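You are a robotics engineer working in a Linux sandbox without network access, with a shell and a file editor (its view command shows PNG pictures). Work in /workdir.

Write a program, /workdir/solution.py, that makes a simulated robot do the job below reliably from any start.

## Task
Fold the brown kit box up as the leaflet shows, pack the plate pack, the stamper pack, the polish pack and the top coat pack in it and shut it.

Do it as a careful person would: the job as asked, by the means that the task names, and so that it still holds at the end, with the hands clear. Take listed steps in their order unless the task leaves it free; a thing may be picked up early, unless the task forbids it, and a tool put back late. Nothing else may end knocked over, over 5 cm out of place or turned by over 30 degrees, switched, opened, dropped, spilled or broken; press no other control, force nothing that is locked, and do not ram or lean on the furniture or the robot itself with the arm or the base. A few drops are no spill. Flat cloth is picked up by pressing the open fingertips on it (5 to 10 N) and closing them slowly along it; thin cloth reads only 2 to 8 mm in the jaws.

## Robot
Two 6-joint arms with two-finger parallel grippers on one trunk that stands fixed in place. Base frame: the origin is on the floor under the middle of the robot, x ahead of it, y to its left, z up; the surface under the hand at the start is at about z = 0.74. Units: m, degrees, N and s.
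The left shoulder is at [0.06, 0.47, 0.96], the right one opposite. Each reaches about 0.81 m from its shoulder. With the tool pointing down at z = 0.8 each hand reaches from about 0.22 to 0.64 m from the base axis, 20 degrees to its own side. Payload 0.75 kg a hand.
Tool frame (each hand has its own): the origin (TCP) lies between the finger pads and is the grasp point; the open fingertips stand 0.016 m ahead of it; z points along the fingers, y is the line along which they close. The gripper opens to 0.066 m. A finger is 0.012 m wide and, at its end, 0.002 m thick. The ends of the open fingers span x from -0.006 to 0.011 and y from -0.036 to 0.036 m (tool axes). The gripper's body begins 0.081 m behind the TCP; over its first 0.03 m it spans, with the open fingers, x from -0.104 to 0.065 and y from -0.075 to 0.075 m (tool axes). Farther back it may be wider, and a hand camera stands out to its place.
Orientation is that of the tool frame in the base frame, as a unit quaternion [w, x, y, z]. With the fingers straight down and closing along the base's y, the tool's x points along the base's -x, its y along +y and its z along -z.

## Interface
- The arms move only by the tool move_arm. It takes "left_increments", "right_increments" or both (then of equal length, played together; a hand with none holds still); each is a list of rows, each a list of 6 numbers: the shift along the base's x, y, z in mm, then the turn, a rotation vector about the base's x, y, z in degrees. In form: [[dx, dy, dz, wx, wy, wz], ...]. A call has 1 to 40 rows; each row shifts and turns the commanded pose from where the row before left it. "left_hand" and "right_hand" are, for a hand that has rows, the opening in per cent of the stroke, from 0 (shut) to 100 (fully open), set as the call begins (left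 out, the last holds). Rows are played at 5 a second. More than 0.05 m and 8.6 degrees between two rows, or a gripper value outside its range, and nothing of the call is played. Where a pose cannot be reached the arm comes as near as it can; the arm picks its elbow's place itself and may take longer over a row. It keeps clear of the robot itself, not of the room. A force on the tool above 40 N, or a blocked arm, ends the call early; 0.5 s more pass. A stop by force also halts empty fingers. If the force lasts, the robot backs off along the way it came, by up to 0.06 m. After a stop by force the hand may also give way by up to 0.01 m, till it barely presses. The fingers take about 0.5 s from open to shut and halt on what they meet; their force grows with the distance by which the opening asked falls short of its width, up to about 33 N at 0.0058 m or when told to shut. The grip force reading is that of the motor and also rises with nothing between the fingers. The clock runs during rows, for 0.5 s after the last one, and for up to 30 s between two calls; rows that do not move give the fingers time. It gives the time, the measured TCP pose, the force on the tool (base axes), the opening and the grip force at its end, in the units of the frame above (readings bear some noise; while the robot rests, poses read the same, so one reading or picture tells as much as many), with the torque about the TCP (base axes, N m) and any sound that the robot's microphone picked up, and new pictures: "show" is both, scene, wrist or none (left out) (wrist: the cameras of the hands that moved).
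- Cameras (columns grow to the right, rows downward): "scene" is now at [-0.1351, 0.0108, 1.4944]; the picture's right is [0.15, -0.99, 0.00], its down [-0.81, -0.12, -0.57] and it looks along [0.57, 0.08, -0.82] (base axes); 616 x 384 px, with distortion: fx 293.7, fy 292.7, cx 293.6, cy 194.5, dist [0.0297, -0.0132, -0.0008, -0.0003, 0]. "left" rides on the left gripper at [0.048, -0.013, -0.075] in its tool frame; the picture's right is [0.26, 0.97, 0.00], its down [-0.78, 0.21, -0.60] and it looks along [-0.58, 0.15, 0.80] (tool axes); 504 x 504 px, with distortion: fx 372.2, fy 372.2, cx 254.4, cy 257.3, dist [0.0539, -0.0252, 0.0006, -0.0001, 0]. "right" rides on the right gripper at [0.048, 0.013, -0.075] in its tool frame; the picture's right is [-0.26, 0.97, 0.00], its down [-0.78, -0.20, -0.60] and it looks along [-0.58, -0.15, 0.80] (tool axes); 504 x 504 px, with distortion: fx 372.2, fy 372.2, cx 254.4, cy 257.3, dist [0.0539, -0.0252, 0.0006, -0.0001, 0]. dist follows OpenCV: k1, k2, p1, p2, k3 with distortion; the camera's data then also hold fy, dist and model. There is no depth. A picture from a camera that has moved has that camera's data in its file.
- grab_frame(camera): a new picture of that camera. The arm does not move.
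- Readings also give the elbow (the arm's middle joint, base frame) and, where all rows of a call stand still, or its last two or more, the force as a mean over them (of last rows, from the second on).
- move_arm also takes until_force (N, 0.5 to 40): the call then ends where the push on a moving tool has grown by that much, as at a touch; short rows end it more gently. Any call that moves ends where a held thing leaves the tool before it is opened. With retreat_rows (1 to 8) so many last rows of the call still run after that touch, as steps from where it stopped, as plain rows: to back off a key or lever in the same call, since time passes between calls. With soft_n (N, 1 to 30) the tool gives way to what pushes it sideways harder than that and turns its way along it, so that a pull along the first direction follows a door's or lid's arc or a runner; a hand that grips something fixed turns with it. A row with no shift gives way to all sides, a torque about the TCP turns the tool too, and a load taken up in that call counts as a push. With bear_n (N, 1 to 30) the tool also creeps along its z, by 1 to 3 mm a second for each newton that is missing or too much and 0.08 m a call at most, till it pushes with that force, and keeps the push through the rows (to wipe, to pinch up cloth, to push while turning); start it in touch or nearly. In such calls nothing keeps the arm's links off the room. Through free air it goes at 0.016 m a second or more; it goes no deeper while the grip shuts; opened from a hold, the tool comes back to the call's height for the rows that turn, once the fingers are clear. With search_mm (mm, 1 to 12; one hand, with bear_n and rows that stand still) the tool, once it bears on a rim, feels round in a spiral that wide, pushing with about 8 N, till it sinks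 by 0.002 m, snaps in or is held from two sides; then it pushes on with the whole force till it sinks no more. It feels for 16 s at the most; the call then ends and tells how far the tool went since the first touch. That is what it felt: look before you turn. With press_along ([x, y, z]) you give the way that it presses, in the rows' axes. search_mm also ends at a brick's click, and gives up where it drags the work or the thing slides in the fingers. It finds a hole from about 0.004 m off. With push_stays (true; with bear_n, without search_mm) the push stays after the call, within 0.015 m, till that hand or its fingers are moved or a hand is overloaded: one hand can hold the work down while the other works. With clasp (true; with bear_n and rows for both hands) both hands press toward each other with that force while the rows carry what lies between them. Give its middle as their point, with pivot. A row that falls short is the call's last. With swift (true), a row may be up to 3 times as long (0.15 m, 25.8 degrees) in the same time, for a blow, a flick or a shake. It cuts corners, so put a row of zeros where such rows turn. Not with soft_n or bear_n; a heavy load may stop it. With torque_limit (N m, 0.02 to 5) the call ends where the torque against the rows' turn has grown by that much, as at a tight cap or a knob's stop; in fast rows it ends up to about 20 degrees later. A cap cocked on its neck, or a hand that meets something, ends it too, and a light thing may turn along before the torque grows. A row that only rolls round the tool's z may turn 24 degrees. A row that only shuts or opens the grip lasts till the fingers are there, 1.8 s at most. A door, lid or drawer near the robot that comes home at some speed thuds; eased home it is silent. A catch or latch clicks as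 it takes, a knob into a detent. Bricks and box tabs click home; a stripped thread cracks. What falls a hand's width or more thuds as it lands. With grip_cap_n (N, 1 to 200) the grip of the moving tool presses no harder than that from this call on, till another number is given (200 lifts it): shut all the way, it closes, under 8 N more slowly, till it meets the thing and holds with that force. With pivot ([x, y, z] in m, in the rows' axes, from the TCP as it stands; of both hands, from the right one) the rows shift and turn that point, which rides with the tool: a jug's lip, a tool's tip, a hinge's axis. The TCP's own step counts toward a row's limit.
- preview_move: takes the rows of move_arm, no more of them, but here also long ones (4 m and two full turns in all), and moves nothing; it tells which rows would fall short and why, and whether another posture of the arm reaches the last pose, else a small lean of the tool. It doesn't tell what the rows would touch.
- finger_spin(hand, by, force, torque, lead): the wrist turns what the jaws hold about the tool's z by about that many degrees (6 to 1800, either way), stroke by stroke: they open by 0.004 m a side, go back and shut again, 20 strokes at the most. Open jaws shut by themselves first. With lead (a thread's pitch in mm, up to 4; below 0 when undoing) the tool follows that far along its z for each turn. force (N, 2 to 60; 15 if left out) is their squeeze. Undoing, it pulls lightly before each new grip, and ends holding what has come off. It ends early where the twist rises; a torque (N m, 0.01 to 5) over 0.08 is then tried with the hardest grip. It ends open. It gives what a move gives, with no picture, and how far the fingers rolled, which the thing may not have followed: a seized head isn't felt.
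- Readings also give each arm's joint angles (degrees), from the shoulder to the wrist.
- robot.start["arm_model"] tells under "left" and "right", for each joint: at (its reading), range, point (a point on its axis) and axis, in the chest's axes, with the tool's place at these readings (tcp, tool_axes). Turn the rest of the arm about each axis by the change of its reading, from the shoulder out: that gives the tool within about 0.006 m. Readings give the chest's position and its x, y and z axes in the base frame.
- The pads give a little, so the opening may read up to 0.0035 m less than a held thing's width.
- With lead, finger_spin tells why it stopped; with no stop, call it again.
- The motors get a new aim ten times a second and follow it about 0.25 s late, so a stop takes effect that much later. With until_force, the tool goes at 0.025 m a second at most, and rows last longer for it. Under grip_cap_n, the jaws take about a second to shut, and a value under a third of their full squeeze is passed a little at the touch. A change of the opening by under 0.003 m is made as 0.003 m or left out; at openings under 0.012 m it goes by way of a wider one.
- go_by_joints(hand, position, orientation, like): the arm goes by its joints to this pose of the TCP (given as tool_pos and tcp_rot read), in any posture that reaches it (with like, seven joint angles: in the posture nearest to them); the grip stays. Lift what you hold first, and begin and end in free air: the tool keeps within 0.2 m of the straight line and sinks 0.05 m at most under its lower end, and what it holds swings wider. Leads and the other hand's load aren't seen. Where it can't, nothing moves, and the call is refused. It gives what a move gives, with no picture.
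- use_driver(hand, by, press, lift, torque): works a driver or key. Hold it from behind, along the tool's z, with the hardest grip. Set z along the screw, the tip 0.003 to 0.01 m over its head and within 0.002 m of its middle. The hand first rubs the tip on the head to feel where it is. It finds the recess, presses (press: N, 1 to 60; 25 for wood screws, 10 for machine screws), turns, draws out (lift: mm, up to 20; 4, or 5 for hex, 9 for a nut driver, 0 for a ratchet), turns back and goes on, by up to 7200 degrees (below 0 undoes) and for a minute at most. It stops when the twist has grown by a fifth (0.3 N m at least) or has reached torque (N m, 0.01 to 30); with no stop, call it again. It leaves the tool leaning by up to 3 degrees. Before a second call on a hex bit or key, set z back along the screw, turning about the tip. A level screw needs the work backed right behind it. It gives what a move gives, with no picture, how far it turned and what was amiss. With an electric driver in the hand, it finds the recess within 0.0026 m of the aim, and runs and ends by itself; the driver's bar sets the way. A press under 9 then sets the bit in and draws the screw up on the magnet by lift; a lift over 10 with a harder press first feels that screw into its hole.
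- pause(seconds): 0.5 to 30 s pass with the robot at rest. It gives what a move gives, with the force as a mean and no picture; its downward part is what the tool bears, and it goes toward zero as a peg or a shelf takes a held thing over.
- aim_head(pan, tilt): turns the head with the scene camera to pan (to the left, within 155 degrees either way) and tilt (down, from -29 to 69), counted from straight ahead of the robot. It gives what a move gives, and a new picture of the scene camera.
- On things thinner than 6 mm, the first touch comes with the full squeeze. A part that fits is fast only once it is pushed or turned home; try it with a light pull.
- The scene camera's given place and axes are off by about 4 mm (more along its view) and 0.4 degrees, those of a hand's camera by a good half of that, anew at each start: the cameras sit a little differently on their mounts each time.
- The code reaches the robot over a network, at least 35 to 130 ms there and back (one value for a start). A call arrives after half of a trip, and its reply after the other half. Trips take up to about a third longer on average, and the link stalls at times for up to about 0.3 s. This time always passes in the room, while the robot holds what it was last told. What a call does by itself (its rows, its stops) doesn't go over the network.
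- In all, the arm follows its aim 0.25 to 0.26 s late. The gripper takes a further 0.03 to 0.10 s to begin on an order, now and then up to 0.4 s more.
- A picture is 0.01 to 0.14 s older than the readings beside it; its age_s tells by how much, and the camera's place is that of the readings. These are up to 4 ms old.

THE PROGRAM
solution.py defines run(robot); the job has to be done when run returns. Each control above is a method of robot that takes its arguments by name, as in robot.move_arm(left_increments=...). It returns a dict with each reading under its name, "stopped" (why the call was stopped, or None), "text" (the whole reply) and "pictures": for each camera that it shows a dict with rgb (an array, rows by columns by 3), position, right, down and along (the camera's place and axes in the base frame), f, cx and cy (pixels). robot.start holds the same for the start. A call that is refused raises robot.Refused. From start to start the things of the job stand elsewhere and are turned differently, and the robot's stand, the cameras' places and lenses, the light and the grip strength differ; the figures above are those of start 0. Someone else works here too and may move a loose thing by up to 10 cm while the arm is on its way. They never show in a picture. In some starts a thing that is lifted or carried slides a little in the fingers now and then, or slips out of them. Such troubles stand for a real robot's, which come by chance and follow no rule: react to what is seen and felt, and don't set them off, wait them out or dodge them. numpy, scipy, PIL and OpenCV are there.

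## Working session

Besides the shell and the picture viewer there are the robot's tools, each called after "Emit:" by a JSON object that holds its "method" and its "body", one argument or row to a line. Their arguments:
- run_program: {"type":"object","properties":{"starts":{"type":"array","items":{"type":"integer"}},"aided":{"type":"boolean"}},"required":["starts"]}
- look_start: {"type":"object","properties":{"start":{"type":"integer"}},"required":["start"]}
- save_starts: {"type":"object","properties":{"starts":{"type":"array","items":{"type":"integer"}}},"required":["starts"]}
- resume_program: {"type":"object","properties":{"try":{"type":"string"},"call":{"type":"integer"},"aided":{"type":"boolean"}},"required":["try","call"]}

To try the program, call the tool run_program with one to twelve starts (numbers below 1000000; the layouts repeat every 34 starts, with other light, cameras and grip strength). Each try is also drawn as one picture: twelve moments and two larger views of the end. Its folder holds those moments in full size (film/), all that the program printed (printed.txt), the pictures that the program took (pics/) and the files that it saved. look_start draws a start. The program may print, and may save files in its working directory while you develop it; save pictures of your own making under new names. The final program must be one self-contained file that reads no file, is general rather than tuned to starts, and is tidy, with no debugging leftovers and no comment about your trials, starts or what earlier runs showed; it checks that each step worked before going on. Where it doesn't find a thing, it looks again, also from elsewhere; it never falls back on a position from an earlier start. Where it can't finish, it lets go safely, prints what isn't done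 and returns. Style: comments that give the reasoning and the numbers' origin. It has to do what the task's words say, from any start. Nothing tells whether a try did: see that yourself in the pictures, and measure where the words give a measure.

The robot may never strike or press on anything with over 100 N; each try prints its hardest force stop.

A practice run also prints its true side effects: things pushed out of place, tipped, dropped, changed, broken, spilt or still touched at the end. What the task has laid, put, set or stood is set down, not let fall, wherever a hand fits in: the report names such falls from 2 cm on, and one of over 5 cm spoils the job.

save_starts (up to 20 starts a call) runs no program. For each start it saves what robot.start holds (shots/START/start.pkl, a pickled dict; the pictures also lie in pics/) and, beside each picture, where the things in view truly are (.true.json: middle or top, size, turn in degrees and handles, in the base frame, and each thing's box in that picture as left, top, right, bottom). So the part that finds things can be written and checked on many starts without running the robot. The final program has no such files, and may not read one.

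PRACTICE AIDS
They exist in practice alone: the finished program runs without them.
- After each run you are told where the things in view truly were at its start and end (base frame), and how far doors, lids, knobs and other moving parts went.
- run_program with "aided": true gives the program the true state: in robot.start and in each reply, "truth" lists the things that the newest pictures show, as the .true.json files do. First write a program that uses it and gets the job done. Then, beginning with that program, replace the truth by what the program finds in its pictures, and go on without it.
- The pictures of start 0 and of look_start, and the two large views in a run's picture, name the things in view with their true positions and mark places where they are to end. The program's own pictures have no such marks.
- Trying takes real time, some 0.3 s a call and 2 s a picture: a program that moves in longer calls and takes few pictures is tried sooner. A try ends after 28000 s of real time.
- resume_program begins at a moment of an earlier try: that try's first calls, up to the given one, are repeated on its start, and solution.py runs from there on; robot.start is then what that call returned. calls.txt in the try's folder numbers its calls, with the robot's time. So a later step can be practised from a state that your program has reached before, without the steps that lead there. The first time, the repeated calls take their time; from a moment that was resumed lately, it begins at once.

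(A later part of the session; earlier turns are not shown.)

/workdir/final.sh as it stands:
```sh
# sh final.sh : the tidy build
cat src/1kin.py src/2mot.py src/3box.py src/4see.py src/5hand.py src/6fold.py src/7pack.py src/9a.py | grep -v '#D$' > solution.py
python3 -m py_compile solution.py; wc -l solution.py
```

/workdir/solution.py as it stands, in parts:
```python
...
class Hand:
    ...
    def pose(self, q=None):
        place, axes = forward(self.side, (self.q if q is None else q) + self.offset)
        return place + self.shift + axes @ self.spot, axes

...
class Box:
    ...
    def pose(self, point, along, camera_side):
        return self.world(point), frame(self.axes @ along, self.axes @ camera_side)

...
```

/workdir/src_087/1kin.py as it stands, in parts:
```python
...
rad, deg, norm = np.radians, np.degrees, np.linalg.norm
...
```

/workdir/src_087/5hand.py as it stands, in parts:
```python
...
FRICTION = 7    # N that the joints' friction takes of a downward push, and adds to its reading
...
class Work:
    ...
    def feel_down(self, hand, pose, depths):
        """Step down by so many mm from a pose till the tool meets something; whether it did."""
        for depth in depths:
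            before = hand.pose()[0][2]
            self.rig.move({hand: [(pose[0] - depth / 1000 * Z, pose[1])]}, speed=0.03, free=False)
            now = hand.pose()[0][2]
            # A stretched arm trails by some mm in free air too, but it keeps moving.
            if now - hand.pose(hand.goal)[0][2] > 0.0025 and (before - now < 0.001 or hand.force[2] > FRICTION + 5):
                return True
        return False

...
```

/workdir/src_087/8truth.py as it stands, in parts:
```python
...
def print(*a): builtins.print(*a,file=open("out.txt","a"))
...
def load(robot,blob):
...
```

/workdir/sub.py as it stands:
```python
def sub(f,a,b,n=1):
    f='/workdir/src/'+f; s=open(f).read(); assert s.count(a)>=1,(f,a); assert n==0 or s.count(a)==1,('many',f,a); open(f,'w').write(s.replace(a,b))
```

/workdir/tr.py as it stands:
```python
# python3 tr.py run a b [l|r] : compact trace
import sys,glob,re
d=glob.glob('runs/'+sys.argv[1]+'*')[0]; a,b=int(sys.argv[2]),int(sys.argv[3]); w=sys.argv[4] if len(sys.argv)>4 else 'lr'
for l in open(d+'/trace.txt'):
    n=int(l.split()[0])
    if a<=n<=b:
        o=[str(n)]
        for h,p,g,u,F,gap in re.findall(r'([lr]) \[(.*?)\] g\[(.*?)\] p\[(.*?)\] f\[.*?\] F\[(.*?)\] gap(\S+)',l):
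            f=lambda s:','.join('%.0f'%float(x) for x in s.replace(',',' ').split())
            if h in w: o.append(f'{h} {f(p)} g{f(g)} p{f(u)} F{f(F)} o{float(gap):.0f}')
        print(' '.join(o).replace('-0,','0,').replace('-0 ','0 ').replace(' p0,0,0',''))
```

View /workdir/v/a.png

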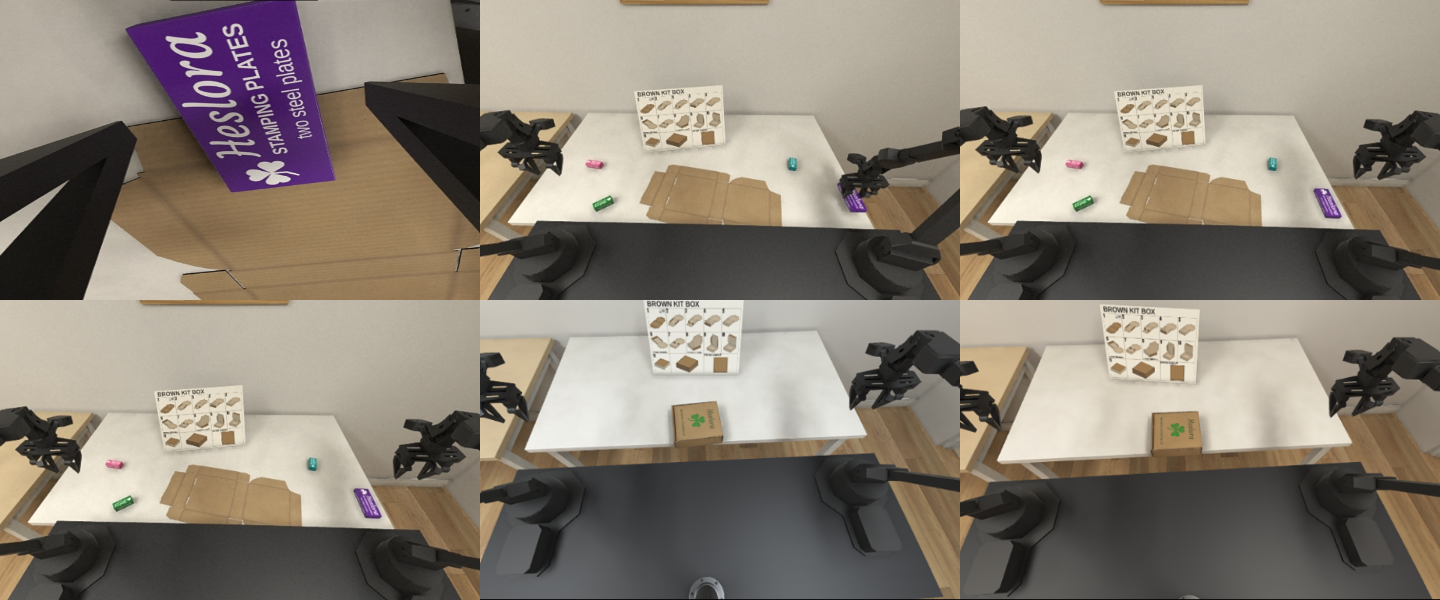

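```bash
cd /workdir; n=420; sed -n "$((n-32)),$((n+2))p" runs/088_start245/calls.txt | tr '\n' ';'; python3 - <<EOF
import cv2,glob,os,numpy as np
run='runs/088_start245'; n=$n
g=[int(l.split()[0]) for l in open(run+'/calls.txt') if 'grab_frame' in l]
fs=sorted(glob.glob(run+'/pics/*.png'),key=lambda f:int(os.path.basename(f).split('_')[0]))[3:]
k=np.searchsorted(g,n); sel=list(range(k-2,k+1)); print([(g[i],os.path.basename(fs[i])) for i in sel])
ims=[cv2.resize(cv2.imread(fs[i]),(480,300)) for i in sel]
cv2.imwrite('v/a.png',np.hstack(ims))
EOF
cat t33.py; python3 t33.py 2>&1 | tail -30
```

```text
388 508.3 s grab_frame;389 509.7 s move_arm;390 510.7 s move_arm;391 511.8 s move_arm;392 512.9 s move_arm;393 514.0 s move_arm;394 515.1 s move_arm;395 516.1 s move_arm;396 517.2 s move_arm;397 520.8 s move_arm;398 521.9 s move_arm;399 522.0 s grab_frame;400 523.9 s move_arm;401 525.1 s move_arm;402 526.8 s move_arm;403 529.2 s move_arm;404 530.9 s move_arm;405 537.5 s move_arm;406 547.2 s pause;407 550.3 s move_arm;408 552.9 s move_arm;409 555.8 s move_arm;410 557.8 s move_arm;411 558.8 s move_arm;412 560.1 s move_arm;413 563.5 s move_arm;414 564.8 s move_arm;415 567.5 s move_arm;416 569.2 s move_arm;417 575.9 s move_arm;418 585.5 s pause;419 587.6 s move_arm;420 588.4 s go_by_joints;421 589.3 s go_by_joints;422 590.3 s move_arm;[(388, '421_scene.png'), (399, '432_left.png'), (439, '475_left.png')]
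import glob,pickle,re,sys,numpy as np
np.set_printoptions(precision=1,suppress=True,linewidth=200)
for d in sorted(glob.glob('runs/%s_start*'%sys.argv[1])):
    saves=[(int(l.split()[0]),l.split()[3]) for l in open(d+'/out.txt') if ' SAVE ' in l]
    out=[]
    for l in open(d+'/trace.txt'):
        c=int(l.split()[0])
        for m,h in zip(re.finditer(r'p\[([^\]]*)\] f\[[^\]]*\] F\[([^\]]*)\]',l),'lr'):
            F=np.array(m.group(2).split(','),float); p=np.array(m.group(1).split(),float)
            if np.linalg.norm(F)>float(sys.argv[2]): out.append((next((n for k,n in saves if k>=c),'?'),c,h,round(np.linalg.norm(F)),round(p[2])))
    by={}
    for s,c,h,f,p in out: by.setdefault((s,h),[]).append((f,c,p))
    print(d[-3:],'; '.join('%s %s n%d max%s'%(s,h,len(v),max(v)) for (s,h),v in by.items()))
Traceback (most recent call last):
  File "/workdir/t33.py", line 3, in <module>
    for d in sorted(glob.glob('runs/%s_start*'%sys.argv[1])):
                                               ~~~~~~~~^^^
IndexError: list index out of range
```

View /workdir/v/a.png

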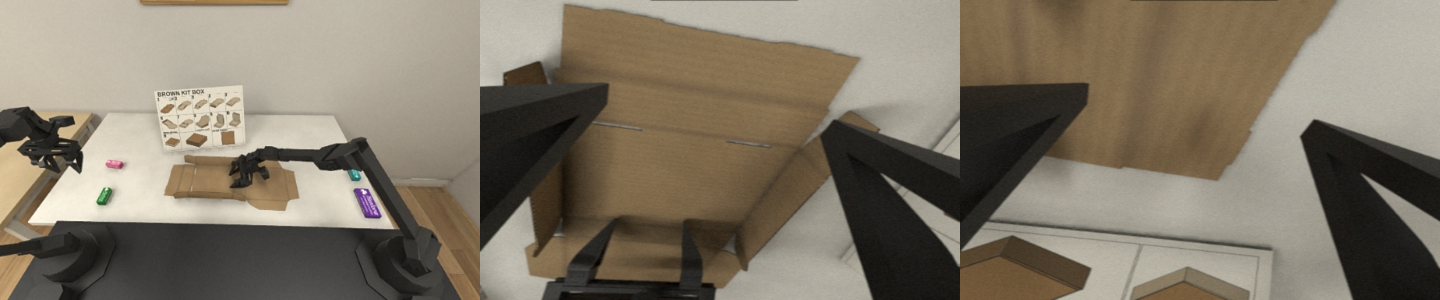

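```bash
cd /workdir; f=runs/088_start245/calls.txt; for r in 46,70 80,104 419,432; do sed -n "${r}p" $f | awk '{printf "%s:%s:%s ",$1,$2,substr($4,1,4)}'; echo; echo; done; for s in runs/088_start*; do echo -n "${s: -3}: "; grep go_by $s/calls.txt | awk 'NR%2{printf "%s ",$1}'; echo; done; python3 t33.py 087 33 | cut -c1-250; python3 t33.py 083 33 | cut -c1-250
```

```text
46:64.7:move 47:64.9:grab 48:66.5:move 49:67.6:move 50:68.6:move 51:69.7:move 52:70.7:move 53:71.8:move 54:72.8:move 55:73.7:move 56:74.5:go_b 57:75.4:go_b 58:76.8:move 59:77.9:move 60:79.3:move 61:81.4:move 62:82.4:move 63:83.7:move 64:85.3:move 65:85.5:grab 66:86.1:grab 67:86.3:grab 68:86.5:grab 69:86.8:grab 70:89.5:move 

80:101.2:move 81:102.3:move 82:103.3:move 83:104.4:move 84:105.4:move 85:106.5:move 86:107.5:move 87:111.4:move 88:112.4:move 89:113.6:move 90:116.3:move 91:117.2:go_b 92:118.0:go_b 93:119.3:move 94:120.3:move 95:121.8:move 96:124.2:move 97:124.4:grab 98:124.6:grab 99:124.8:grab 100:125.1:grab 101:127.8:move 102:128.8:move 103:129.0:grab 104:130.3:move 

419:587.6:move 420:588.4:go_b 421:589.3:go_b 422:590.3:move 423:592.4:move 424:595.0:move 425:597.9:move 426:599.5:move 427:600.6:move 428:601.8:move 429:602.9:move 430:603.9:move 431:605.0:move 432:606.0:move 

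235: 
236: 433 
237: 
238: 
239: 492 
240: 
241: 504 508 
242: 1051 
243: 
244: 488 566 569 
245: 56 91 420 
246: 429 
223 back_ears l n1 max(34, 565, -35); back_wall r n1 max(34, 757, 0)
224 back_ears r n1 max(34, 564, -38); centre_tray r n1 max(34, 960, -36)
225 
226 near_side l n1 max(34, 359, -29)
227 near_wing r n5 max(34, 839, -30); centre_tray l n1 max(34, 1051, -38)
228 
229 back_wall r n9 max(38, 737, -36); far_wing r n1 max(35, 1080, -33)
230 front_ears r n1 max(33, 443, -31); back_wall l n2 max(35, 803, -37); centre_tray l n1 max(34, 1014, -36)
231 far_side l n1 max(34, 292, -32); back_wall r n18 max(34, 817, -30); far_wing l n1 max(35, 1000, 0)
232 
233 flap r n1 max(35, 1027, -35)
234 far_side r n2 max(33, 256, -30); front_ears r n1 max(33, 394, -23); back_wall r n3 max(39, 801, 0)
183 front_ears r n2 max(34, 349, -19); front_wall r n1 max(34, 389, -19); far_wing l n2 max(34, 992, -26)
184 far_side r n1 max(35, 250, -38); front_ears r n1 max(34, 402, -20); front_wall r n1 max(37, 441, -20); near_wing r n1 max(34, 848, -27); far_wing l n2 max(35, 934, -37); centre_tray l n1 max(35, 1042, -33)
187 back_wall l n2 max(35, 688, -29); near_wing r n1 max(34, 792, -26); far_wing l n1 max(33, 872, -27)
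192 far_side r n4 max(36, 314, -34); near_side l n1 max(35, 350, -22); front_ears r n2 max(35, 436, -19); back_ears l n1 max(36, 598, -30); back_wall l n3 max(37, 789, -30); far_wing l n1 max(34, 1027, -30); centre_tray l n1 max(34, 1105, -32)
193 near_side l n1 max(33, 352, -23); front_ears r n2 max(36, 420, -20); back_ears l n1 max(34, 588, -38); back_wall l n2 max(35, 715, -28); centre_tray l n1 max(34, 1129, -38)
194 front_ears r n2 max(38, 392, -27); back_ears l n1 max(33, 567, -35); back_wall l n3 max(40, 719, -29); far_wing l n1 max(33, 906, -37); centre_tray l n1 max(36, 997, -31)
195 near_side r n3 max(34, 390, -22); front_ears l n2 max(34, 458, -19); back_wall r n1 max(36, 762, -29); far_wing r n2 max(36, 1082, -28); flap r n2 max(35, 1138, -25)
196 far_side r n8 max(33, 365, -32); near_side l n1 max(34, 407, -21); front_ears r n1 max(37, 481, -18); back_ears l n1 max(35, 644, -38); back_wall l n5 max(36, 863, -28); far_wing l n1 max(34, 1025, -28)
197 near_side r n1 max(35, 330, -24); front_ears l n2 max(35, 401, -19); back_wall r n1 max(35, 718, -30); far_wing r n2 max(37, 955, -29)
198 front_ears r n1 max(33, 406, -18); front_wall r n1 max(34, 445, -21); near_wing r n1 max(35, 794, -35)
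199 back_wall r n2 max(34, 860, -27); far_wing r n1 max(36, 999, -23); flap r n1 max(34, 1051, -26); centre_tray r n1 max(35, 1098, -35)
200 near_side l n1 max(33, 301, -22); front_ears r n1 max(33, 372, -20); front_wall r n2 max(35, 418, -20); back_wall l n3 max(35, 710, -31); far_wing l n1 max(35, 921, -28)
```

```bash
cd /workdir; for r in 083 086 087 080; do python3 t33.py $r 17 | python3 -c "
import sys,re
for l in sys.stdin:
    m=re.findall(r'(?:clear_table|pack_all) \w n\d+ max\([^)]*\)',l)
    if m: print('$r',l[:3],m)
"; done; python3 - <<'EOF'
import json,glob
for f in ('runs/088_start245/pics/038_right.json',):
    j=json.load(open(f)); print({k:j[k] for k in j if k in('position','along')})
EOF
```

```text
083 183 ['pack_all r n3 max(20, 1147, 0)', 'pack_all l n1 max(19, 1184, 0)']
083 184 ['clear_table r n2 max(20, 63, 0)', 'pack_all r n4 max(20, 1109, 0)', 'pack_all l n2 max(19, 1177, 0)']
083 187 ['pack_all r n2 max(21, 1031, 0)', 'pack_all l n1 max(18, 1067, 0)']
083 192 ['clear_table r n1 max(17, 114, 0)', 'pack_all r n6 max(21, 1172, 0)']
083 193 ['clear_table r n2 max(18, 118, 0)', 'pack_all r n2 max(18, 1208, 0)', 'pack_all l n1 max(17, 1249, 0)']
083 194 ['pack_all r n3 max(22, 1059, 0)', 'pack_all l n1 max(18, 1098, 0)']
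083 195 ['clear_table r n2 max(25, 187, 0)', 'pack_all r n1 max(18, 1269, 0)']
083 196 ['pack_all r n3 max(21, 1197, 0)']
083 197 ['clear_table l n2 max(20, 106, 0)', 'pack_all l n1 max(20, 1174, 0)']
083 198 ['pack_all r n2 max(21, 1040, 0)', 'pack_all l n1 max(17, 1088, 0)']
083 199 ['clear_table l n2 max(20, 151, 0)', 'clear_table r n2 max(26, 199, 0)', 'pack_all r n2 max(21, 1179, 0)']
083 200 ['clear_table r n2 max(23, 95, 0)', 'pack_all r n1 max(19, 1064, 0)', 'pack_all l n2 max(18, 1108, 0)']
086 204 ['pack_all r n2 max(19, 1038, 0)', 'pack_all l n1 max(19, 1078, 0)']
086 210 ['pack_all r n1 max(19, 1089, 0)']
086 213 ['clear_table r n3 max(29, 162, 0)', 'pack_all r n2 max(18, 1153, 0)']
086 214 ['pack_all r n1 max(21, 1306, 0)']
086 215 ['clear_table r n3 max(20, 34, 0)', 'clear_table l n1 max(17, 167, 0)', 'pack_all r n2 max(21, 1192, 0)', 'pack_all l n2 max(21, 1231, 0)']
086 216 ['clear_table r n1 max(30, 56, 0)', 'pack_all r n2 max(17, 1156, 0)']
086 217 ['pack_all r n1 max(20, 1457, 0)', 'pack_all l n1 max(18, 1493, 0)']
086 218 ['clear_table r n2 max(21, 66, 0)', 'pack_all r n3 max(21, 1147, 0)', 'pack_all l n1 max(20, 1183, 0)']
086 219 ['clear_table r n3 max(24, 84, 0)', 'pack_all r n1 max(20, 1116, 0)', 'pack_all l n1 max(18, 1156, 0)']
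086 220 ['clear_table r n1 max(17, 36, 0)', 'clear_table l n2 max(21, 106, 0)', 'pack_all r n1 max(19, 1033, 0)', 'pack_all l n1 max(18, 1072, 0)']
086 221 ['pack_all r n2 max(20, 1110, 0)', 'pack_all l n2 max(19, 1192, 0)']
086 222 ['pack_all r n2 max(21, 1059, 0)', 'pack_all l n1 max(18, 1098, 0)']
087 223 ['pack_all r n1 max(18, 1122, 0)']
087 224 ['clear_table r n4 max(22, 31, 0)', 'pack_all r n1 max(19, 1032, 0)', 'pack_all l n1 max(17, 1068, 0)']
087 226 ['pack_all r n5 max(20, 1085, 0)']
087 227 ['pack_all r n2 max(19, 1122, 0)', 'pack_all l n1 max(19, 1159, 0)']
087 228 ['clear_table r n1 max(18, 38, 0)', 'pack_all r n5 max(22, 1195, 0)', 'pack_all l n1 max(18, 1236, 0)']
087 229 ['clear_table l n1 max(17, 61, 0)', 'pack_all r n4 max(20, 1268, 0)', 'pack_all l n1 max(17, 1356, 0)']
087 230 ['pack_all r n2 max(18, 1093, 0)']
087 231 ['clear_table l n7 max(25, 173, 0)', 'clear_table r n1 max(19, 148, 0)', 'pack_all r n1 max(18, 1155, 0)', 'pack_all l n1 max(18, 1197, 0)']
087 232 ['pack_all r n2 max(21, 1122, 0)']
087 233 ['clear_table l n2 max(19, 108, 0)', 'clear_table r n1 max(19, 163, 0)', 'pack_all r n2 max(18, 1173, 0)', 'pack_all l n1 max(21, 1200, 0)']
087 234 ['clear_table r n3 max(27, 98, 0)', 'pack_all r n3 max(20, 1334, 0)', 'pack_all l n1 max(19, 1369, 0)']
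080 171 ['clear_table l n2 max(18, 68, 0)', 'pack_all r n2 max(20, 1293, 0)', 'pack_all l n1 max(19, 1382, 0)']
080 175 ['clear_table r n2 max(25, 78, 0)', 'pack_all r n1 max(20, 1112, 0)']
080 182 ['pack_all r n1 max(18, 1180, 0)']
080 183 ['pack_all r n3 max(21, 1010, 0)', 'pack_all l n1 max(19, 1051, 0)']
080 185 ['clear_table r n2 max(31, 96, 0)', 'pack_all r n1 max(20, 1132, 0)', 'pack_all l n1 max(17, 1173, 0)']
080 186 ['clear_table r n3 max(18, 38, 0)', 'clear_table l n2 max(19, 104, 0)', 'pack_all r n1 max(18, 1196, 0)', 'pack_all l n1 max(19, 1241, 0)']
080 187 ['clear_table r n2 max(17, 145, 0)', 'pack_all r n1 max(19, 1283, 0)', 'pack_all l n1 max(19, 1321, 0)']
080 188 ['pack_all r n1 max(21, 1124, 0)', 'pack_all l n1 max(18, 1162, 0)']
080 189 ['clear_table r n2 max(26, 61, 0)', 'pack_all r n5 max(20, 1247, 0)', 'pack_all l n1 max(18, 1285, 0)']
080 190 ['clear_table r n2 max(20, 31, 0)', 'pack_all r n2 max(19, 1043, 0)', 'pack_all l n1 max(17, 1082, 0)']
080 191 ['pack_all r n2 max(18, 1087, 0)']
{'position': [0.2728, -0.3356, 0.893], 'along': [0.2399, 0.5378, -0.8082]}
```

```bash
cd /workdir; python3 tr.py 086_start216 47 59 r; echo; python3 tr.py 080_start185 88 99 r; echo; python3 tr.py 086_start213 155 165 r; echo; python3 tr.py 087_start234 91 100 r; echo; python3 tr.py 083_start194 1052 1061 r
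```

```text
47 r 326,-539,780 g4,-1,2 F1,0,3 o54
48 r 326,-541,781 g4,1,1 F2,1,4 o54
50 r 326,-541,757 g4,1,1 F1,0,3 o54
51 r 328,-542,752 g2,2,1 F2,1,4 o54
52 r 328,-542,749 g2,2,1 F0,0,3 o54
53 r 328,-542,747 g2,2,0 F0,1,4 o54
54 r 327,-542,744 g3,2,0 F-2,0,3 o54
55 r 327,-542,743 g3,2,-2 F-5,0,13 o54
56 r 327,-542,743 g3,2,-5 F-11,2,28 o54
57 r 327,-543,743 g3,3,-5 F-2,-1,1 o63
58 r 328,-543,749 g2,3,1 F3,-1,-7 o63
59 r 332,-543,872 g-2,3,-2 F0,1,-6 o63

88 r 327,-539,781 g3,-1,1 F-1,1,2 o54
90 r 327,-539,757 g3,-1,1 F2,0,4 o54
91 r 325,-539,752 g5,-1,1 F-4,2,4 o54
92 r 326,-539,748 g4,-1,2 F-3,2,4 o54
93 r 326,-540,745 g4,0,2 F-2,1,4 o54
94 r 325,-539,742 g5,-1,2 F-7,2,5 o54
95 r 325,-539,742 g5,-1,-1 F-9,4,15 o54
96 r 325,-540,742 g5,0,-4 F-16,6,26 o54
97 r 325,-539,742 g5,-1,-4 F1,1,4 o63
98 r 326,-539,747 g4,-1,3 F-2,2,-7 o63
99 r 331,-543,872 g-1,3,-2 F1,2,-6 o63

155 r 340,-539,782 g2,-1,0 F2,1,3 o54
157 r 340,-540,758 g2,0,0 F2,1,3 o54
158 r 338,-540,752 g4,0,1 F1,1,3 o54
159 r 337,-540,749 g5,0,1 F-2,1,3 o54
160 r 337,-540,746 g5,0,1 F-2,2,4 o54
161 r 337,-540,746 g5,0,-2 F-8,2,17 o54
162 r 338,-540,745 g4,0,-4 F-13,3,26 o54
163 r 337,-544,746 g5,4,-4 F-8,0,25 o63
164 r 339,-543,751 g3,3,2 F5,-3,-6 o63
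165 r 341,-543,872 g1,3,-2 F0,-1,-6 o63

91 r 337,-541,783 g1,1,-1 F3,-1,4 o54
93 r 337,-541,758 g1,1,0 F3,-1,2 o54
94 r 335,-540,753 g3,0,0 F-2,0,3 o54
95 r 335,-540,750 g3,0,0 F-2,1,3 o54
96 r 336,-541,747 g2,1,0 F-1,1,5 o54
97 r 336,-541,746 g2,1,-2 F-4,1,12 o54
98 r 336,-541,745 g2,1,-4 F-10,2,25 o54
99 r 336,-545,745 g2,5,-4 F-7,-1,24 o63
100 r 336,-543,751 g2,3,2 F4,-4,-7 o63

1052 r 352,-538,764 g1,-1,0 F0,-1,4 o56
1053 r 352,-538,760 g1,-1,0 F0,0,4 o56
1054 r 352,-538,756 g0,-1,0 F2,-1,4 o56
1055 r 353,-538,752 g0,-1,0 F1,0,5 o56
1056 r 352,-537,751 g0,-2,1 F-1,-1,5 o31
1057 r 355,-538,765 g-2,-1,-1 F-2,0,-6 o31
1058 r 354,-538,824 g-1,-1,0 F-1,1,-8 o31
1059 r 319,46,824 g-3,2,0 F-9,-20,1 o31
1060 r 317,46,821 g-1,2,3 F-3,-7,2 o31
1061 r 315,44,818 g1,4,6 F6,11,0 o31
```

```bash
cd /workdir; cat > t39.py <<'EOF'
import glob,re,numpy as np,collections
rows=collections.defaultdict(list)
for d in sorted(glob.glob('runs/08[367]_start*')):
    saves=[(int(l.split()[0]),l.split()[3]) for l in open(d+'/out.txt') if ' SAVE ' in l]
    last={}
    for l in open(d+'/trace.txt'):
        c=int(l.split()[0])
        for m in re.finditer(r'([lr]) \[([^\]]*)\] g\[([^\]]*)\] p\[([^\]]*)\] f\[[^\]]*\] F\[([^\]]*)\]',l):
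            h=m.group(1); P,g,p=(np.array(m.group(k).split(),float) for k in (2,3,4)); F=np.array(m.group(5).split(','),float)
            if h in last and not p.any() and not last[h][3].any():
                step=(last[h][0]+last[h][1]-P-g)
                if 2.2<step[2]<4.3 and np.linalg.norm(step[:2])<.5:
                    rows[next((n for k,n in saves if k>=c),'?')].append((-g[2],F[2],last[h][0][2]-P[2],F[2]-last[h][2][2]))
            last[h]=(P,g,F,p)
for k,v in rows.items():
    v=np.array(v); lag,F,mv,dF=v.T; det=(lag>2.5)&((mv<1)|(F>12))
    print(k,len(v),'det',det.sum(),'maxF %.0f'%F.max(),'| undetected F>12:',(~det&(F>12)).sum(),'F>15:',(~det&(F>15)).sum(),'| of those lag<0.5',(~det&(F>12)&(lag<.5)).sum(),'moving>2.2',(~det&(F>12)&(mv>2.2)).sum(),'max undetected %.0f'%F[~det].max())
EOF
python3 t39.py
```

```text
clear_table 1378 det 53 maxF 28 | undetected F>12: 24 F>15: 3 | of those lag<0.5 1 moving>2.2 7 max undetected 24
straighten 63 det 53 maxF 20 | undetected F>12: 1 F>15: 0 | of those lag<0.5 0 moving>2.2 0 max undetected 15
far_side 130 det 127 maxF 14 | undetected F>12: 0 F>15: 0 | of those lag<0.5 0 moving>2.2 0 max undetected 7
near_side 125 det 121 maxF 15 | undetected F>12: 0 F>15: 0 | of those lag<0.5 0 moving>2.2 0 max undetected 7
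front_ears 37 det 36 maxF 12 | undetected F>12: 0 F>15: 0 | of those lag<0.5 0 moving>2.2 0 max undetected 5
front_wall 101 det 65 maxF 23 | undetected F>12: 0 F>15: 0 | of those lag<0.5 0 moving>2.2 0 max undetected 7
back_ears 69 det 68 maxF 16 | undetected F>12: 0 F>15: 0 | of those lag<0.5 0 moving>2.2 0 max undetected 7
back_wall 231 det 225 maxF 21 | undetected F>12: 1 F>15: 0 | of those lag<0.5 0 moving>2.2 0 max undetected 13
near_wing 109 det 102 maxF 17 | undetected F>12: 0 F>15: 0 | of those lag<0.5 0 moving>2.2 0 max undetected 8
far_wing 116 det 111 maxF 15 | undetected F>12: 0 F>15: 0 | of those lag<0.5 0 moving>2.2 0 max undetected 7
pack_all 1340 det 123 maxF 13 | undetected F>12: 0 F>15: 0 | of those lag<0.5 0 moving>2.2 0 max undetected 11Traceback (most recent call last):
  File "/workdir/t39.py", line 17, in <module>
    print(k,len(v),'det',det.sum(),'maxF %.0f'%F.max(),'| undetected F>12:',(~det&(F>12)).sum(),'F>15:',(~det&(F>15)).sum(),'| of those lag<0.5',(~det&(F>12)&(lag<.5)).sum(),'moving>2.2',(~det&(F>12)&(mv>2.2)).sum(),'max undetected %.0f'%F[~det].max())
                                                                                                                                                                                                                                              ~~~~~~~~~~~^^
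    return umr_maximum(a, axis, None, out, keepdims, initial, where)
ValueError: zero-size array to reduction operation maximum which has no identity
```

```bash
cd /workdir; python3 - <<'EOF'
from sub import sub
sub('5hand.py','''            now = hand.pose()[0][2]
            # A stretched arm trails by some mm in free air too, but it keeps moving.
            if now - hand.pose(hand.goal)[0][2] > 0.0025 and (before - now < 0.001 or hand.force[2] > FRICTION + 5):
                return True
''','''            sunk, behind = before - hand.pose()[0][2], hand.pose()[0][2] - hand.pose(hand.goal)[0][2]
            # A stretched arm trails by some mm in free air too, but keeps sinking. A bent one is stiff, and gains 5 N a mm.
            if (behind > 0.0025 and sunk < 0.001) or (behind > 0.0005 and hand.force[2] > FRICTION + 5):
                return True
''')
EOF
sh final.sh; python3 lint.py | head -3; diff old/final_088.py solution.py; cp solution.py old/final_089.py
```

```text
1804 solution.py
unused globals ['run']
attrs never read set() methods never used {'__init__'}
long lines []
910,912c910,912
<             now = hand.pose()[0][2]
<             # A stretched arm trails by some mm in free air too, but it keeps moving.
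<             if now - hand.pose(hand.goal)[0][2] > 0.0025 and (before - now < 0.001 or hand.force[2] > FRICTION + 5):
---
>             sunk, behind = before - hand.pose()[0][2], hand.pose()[0][2] - hand.pose(hand.goal)[0][2]
>             # A stretched arm trails by some mm in free air too, but keeps sinking. A bent one is stiff, and gains 5 N a mm.
>             if (behind > 0.0025 and sunk < 0.001) or (behind > 0.0005 and hand.force[2] > FRICTION + 5):
```

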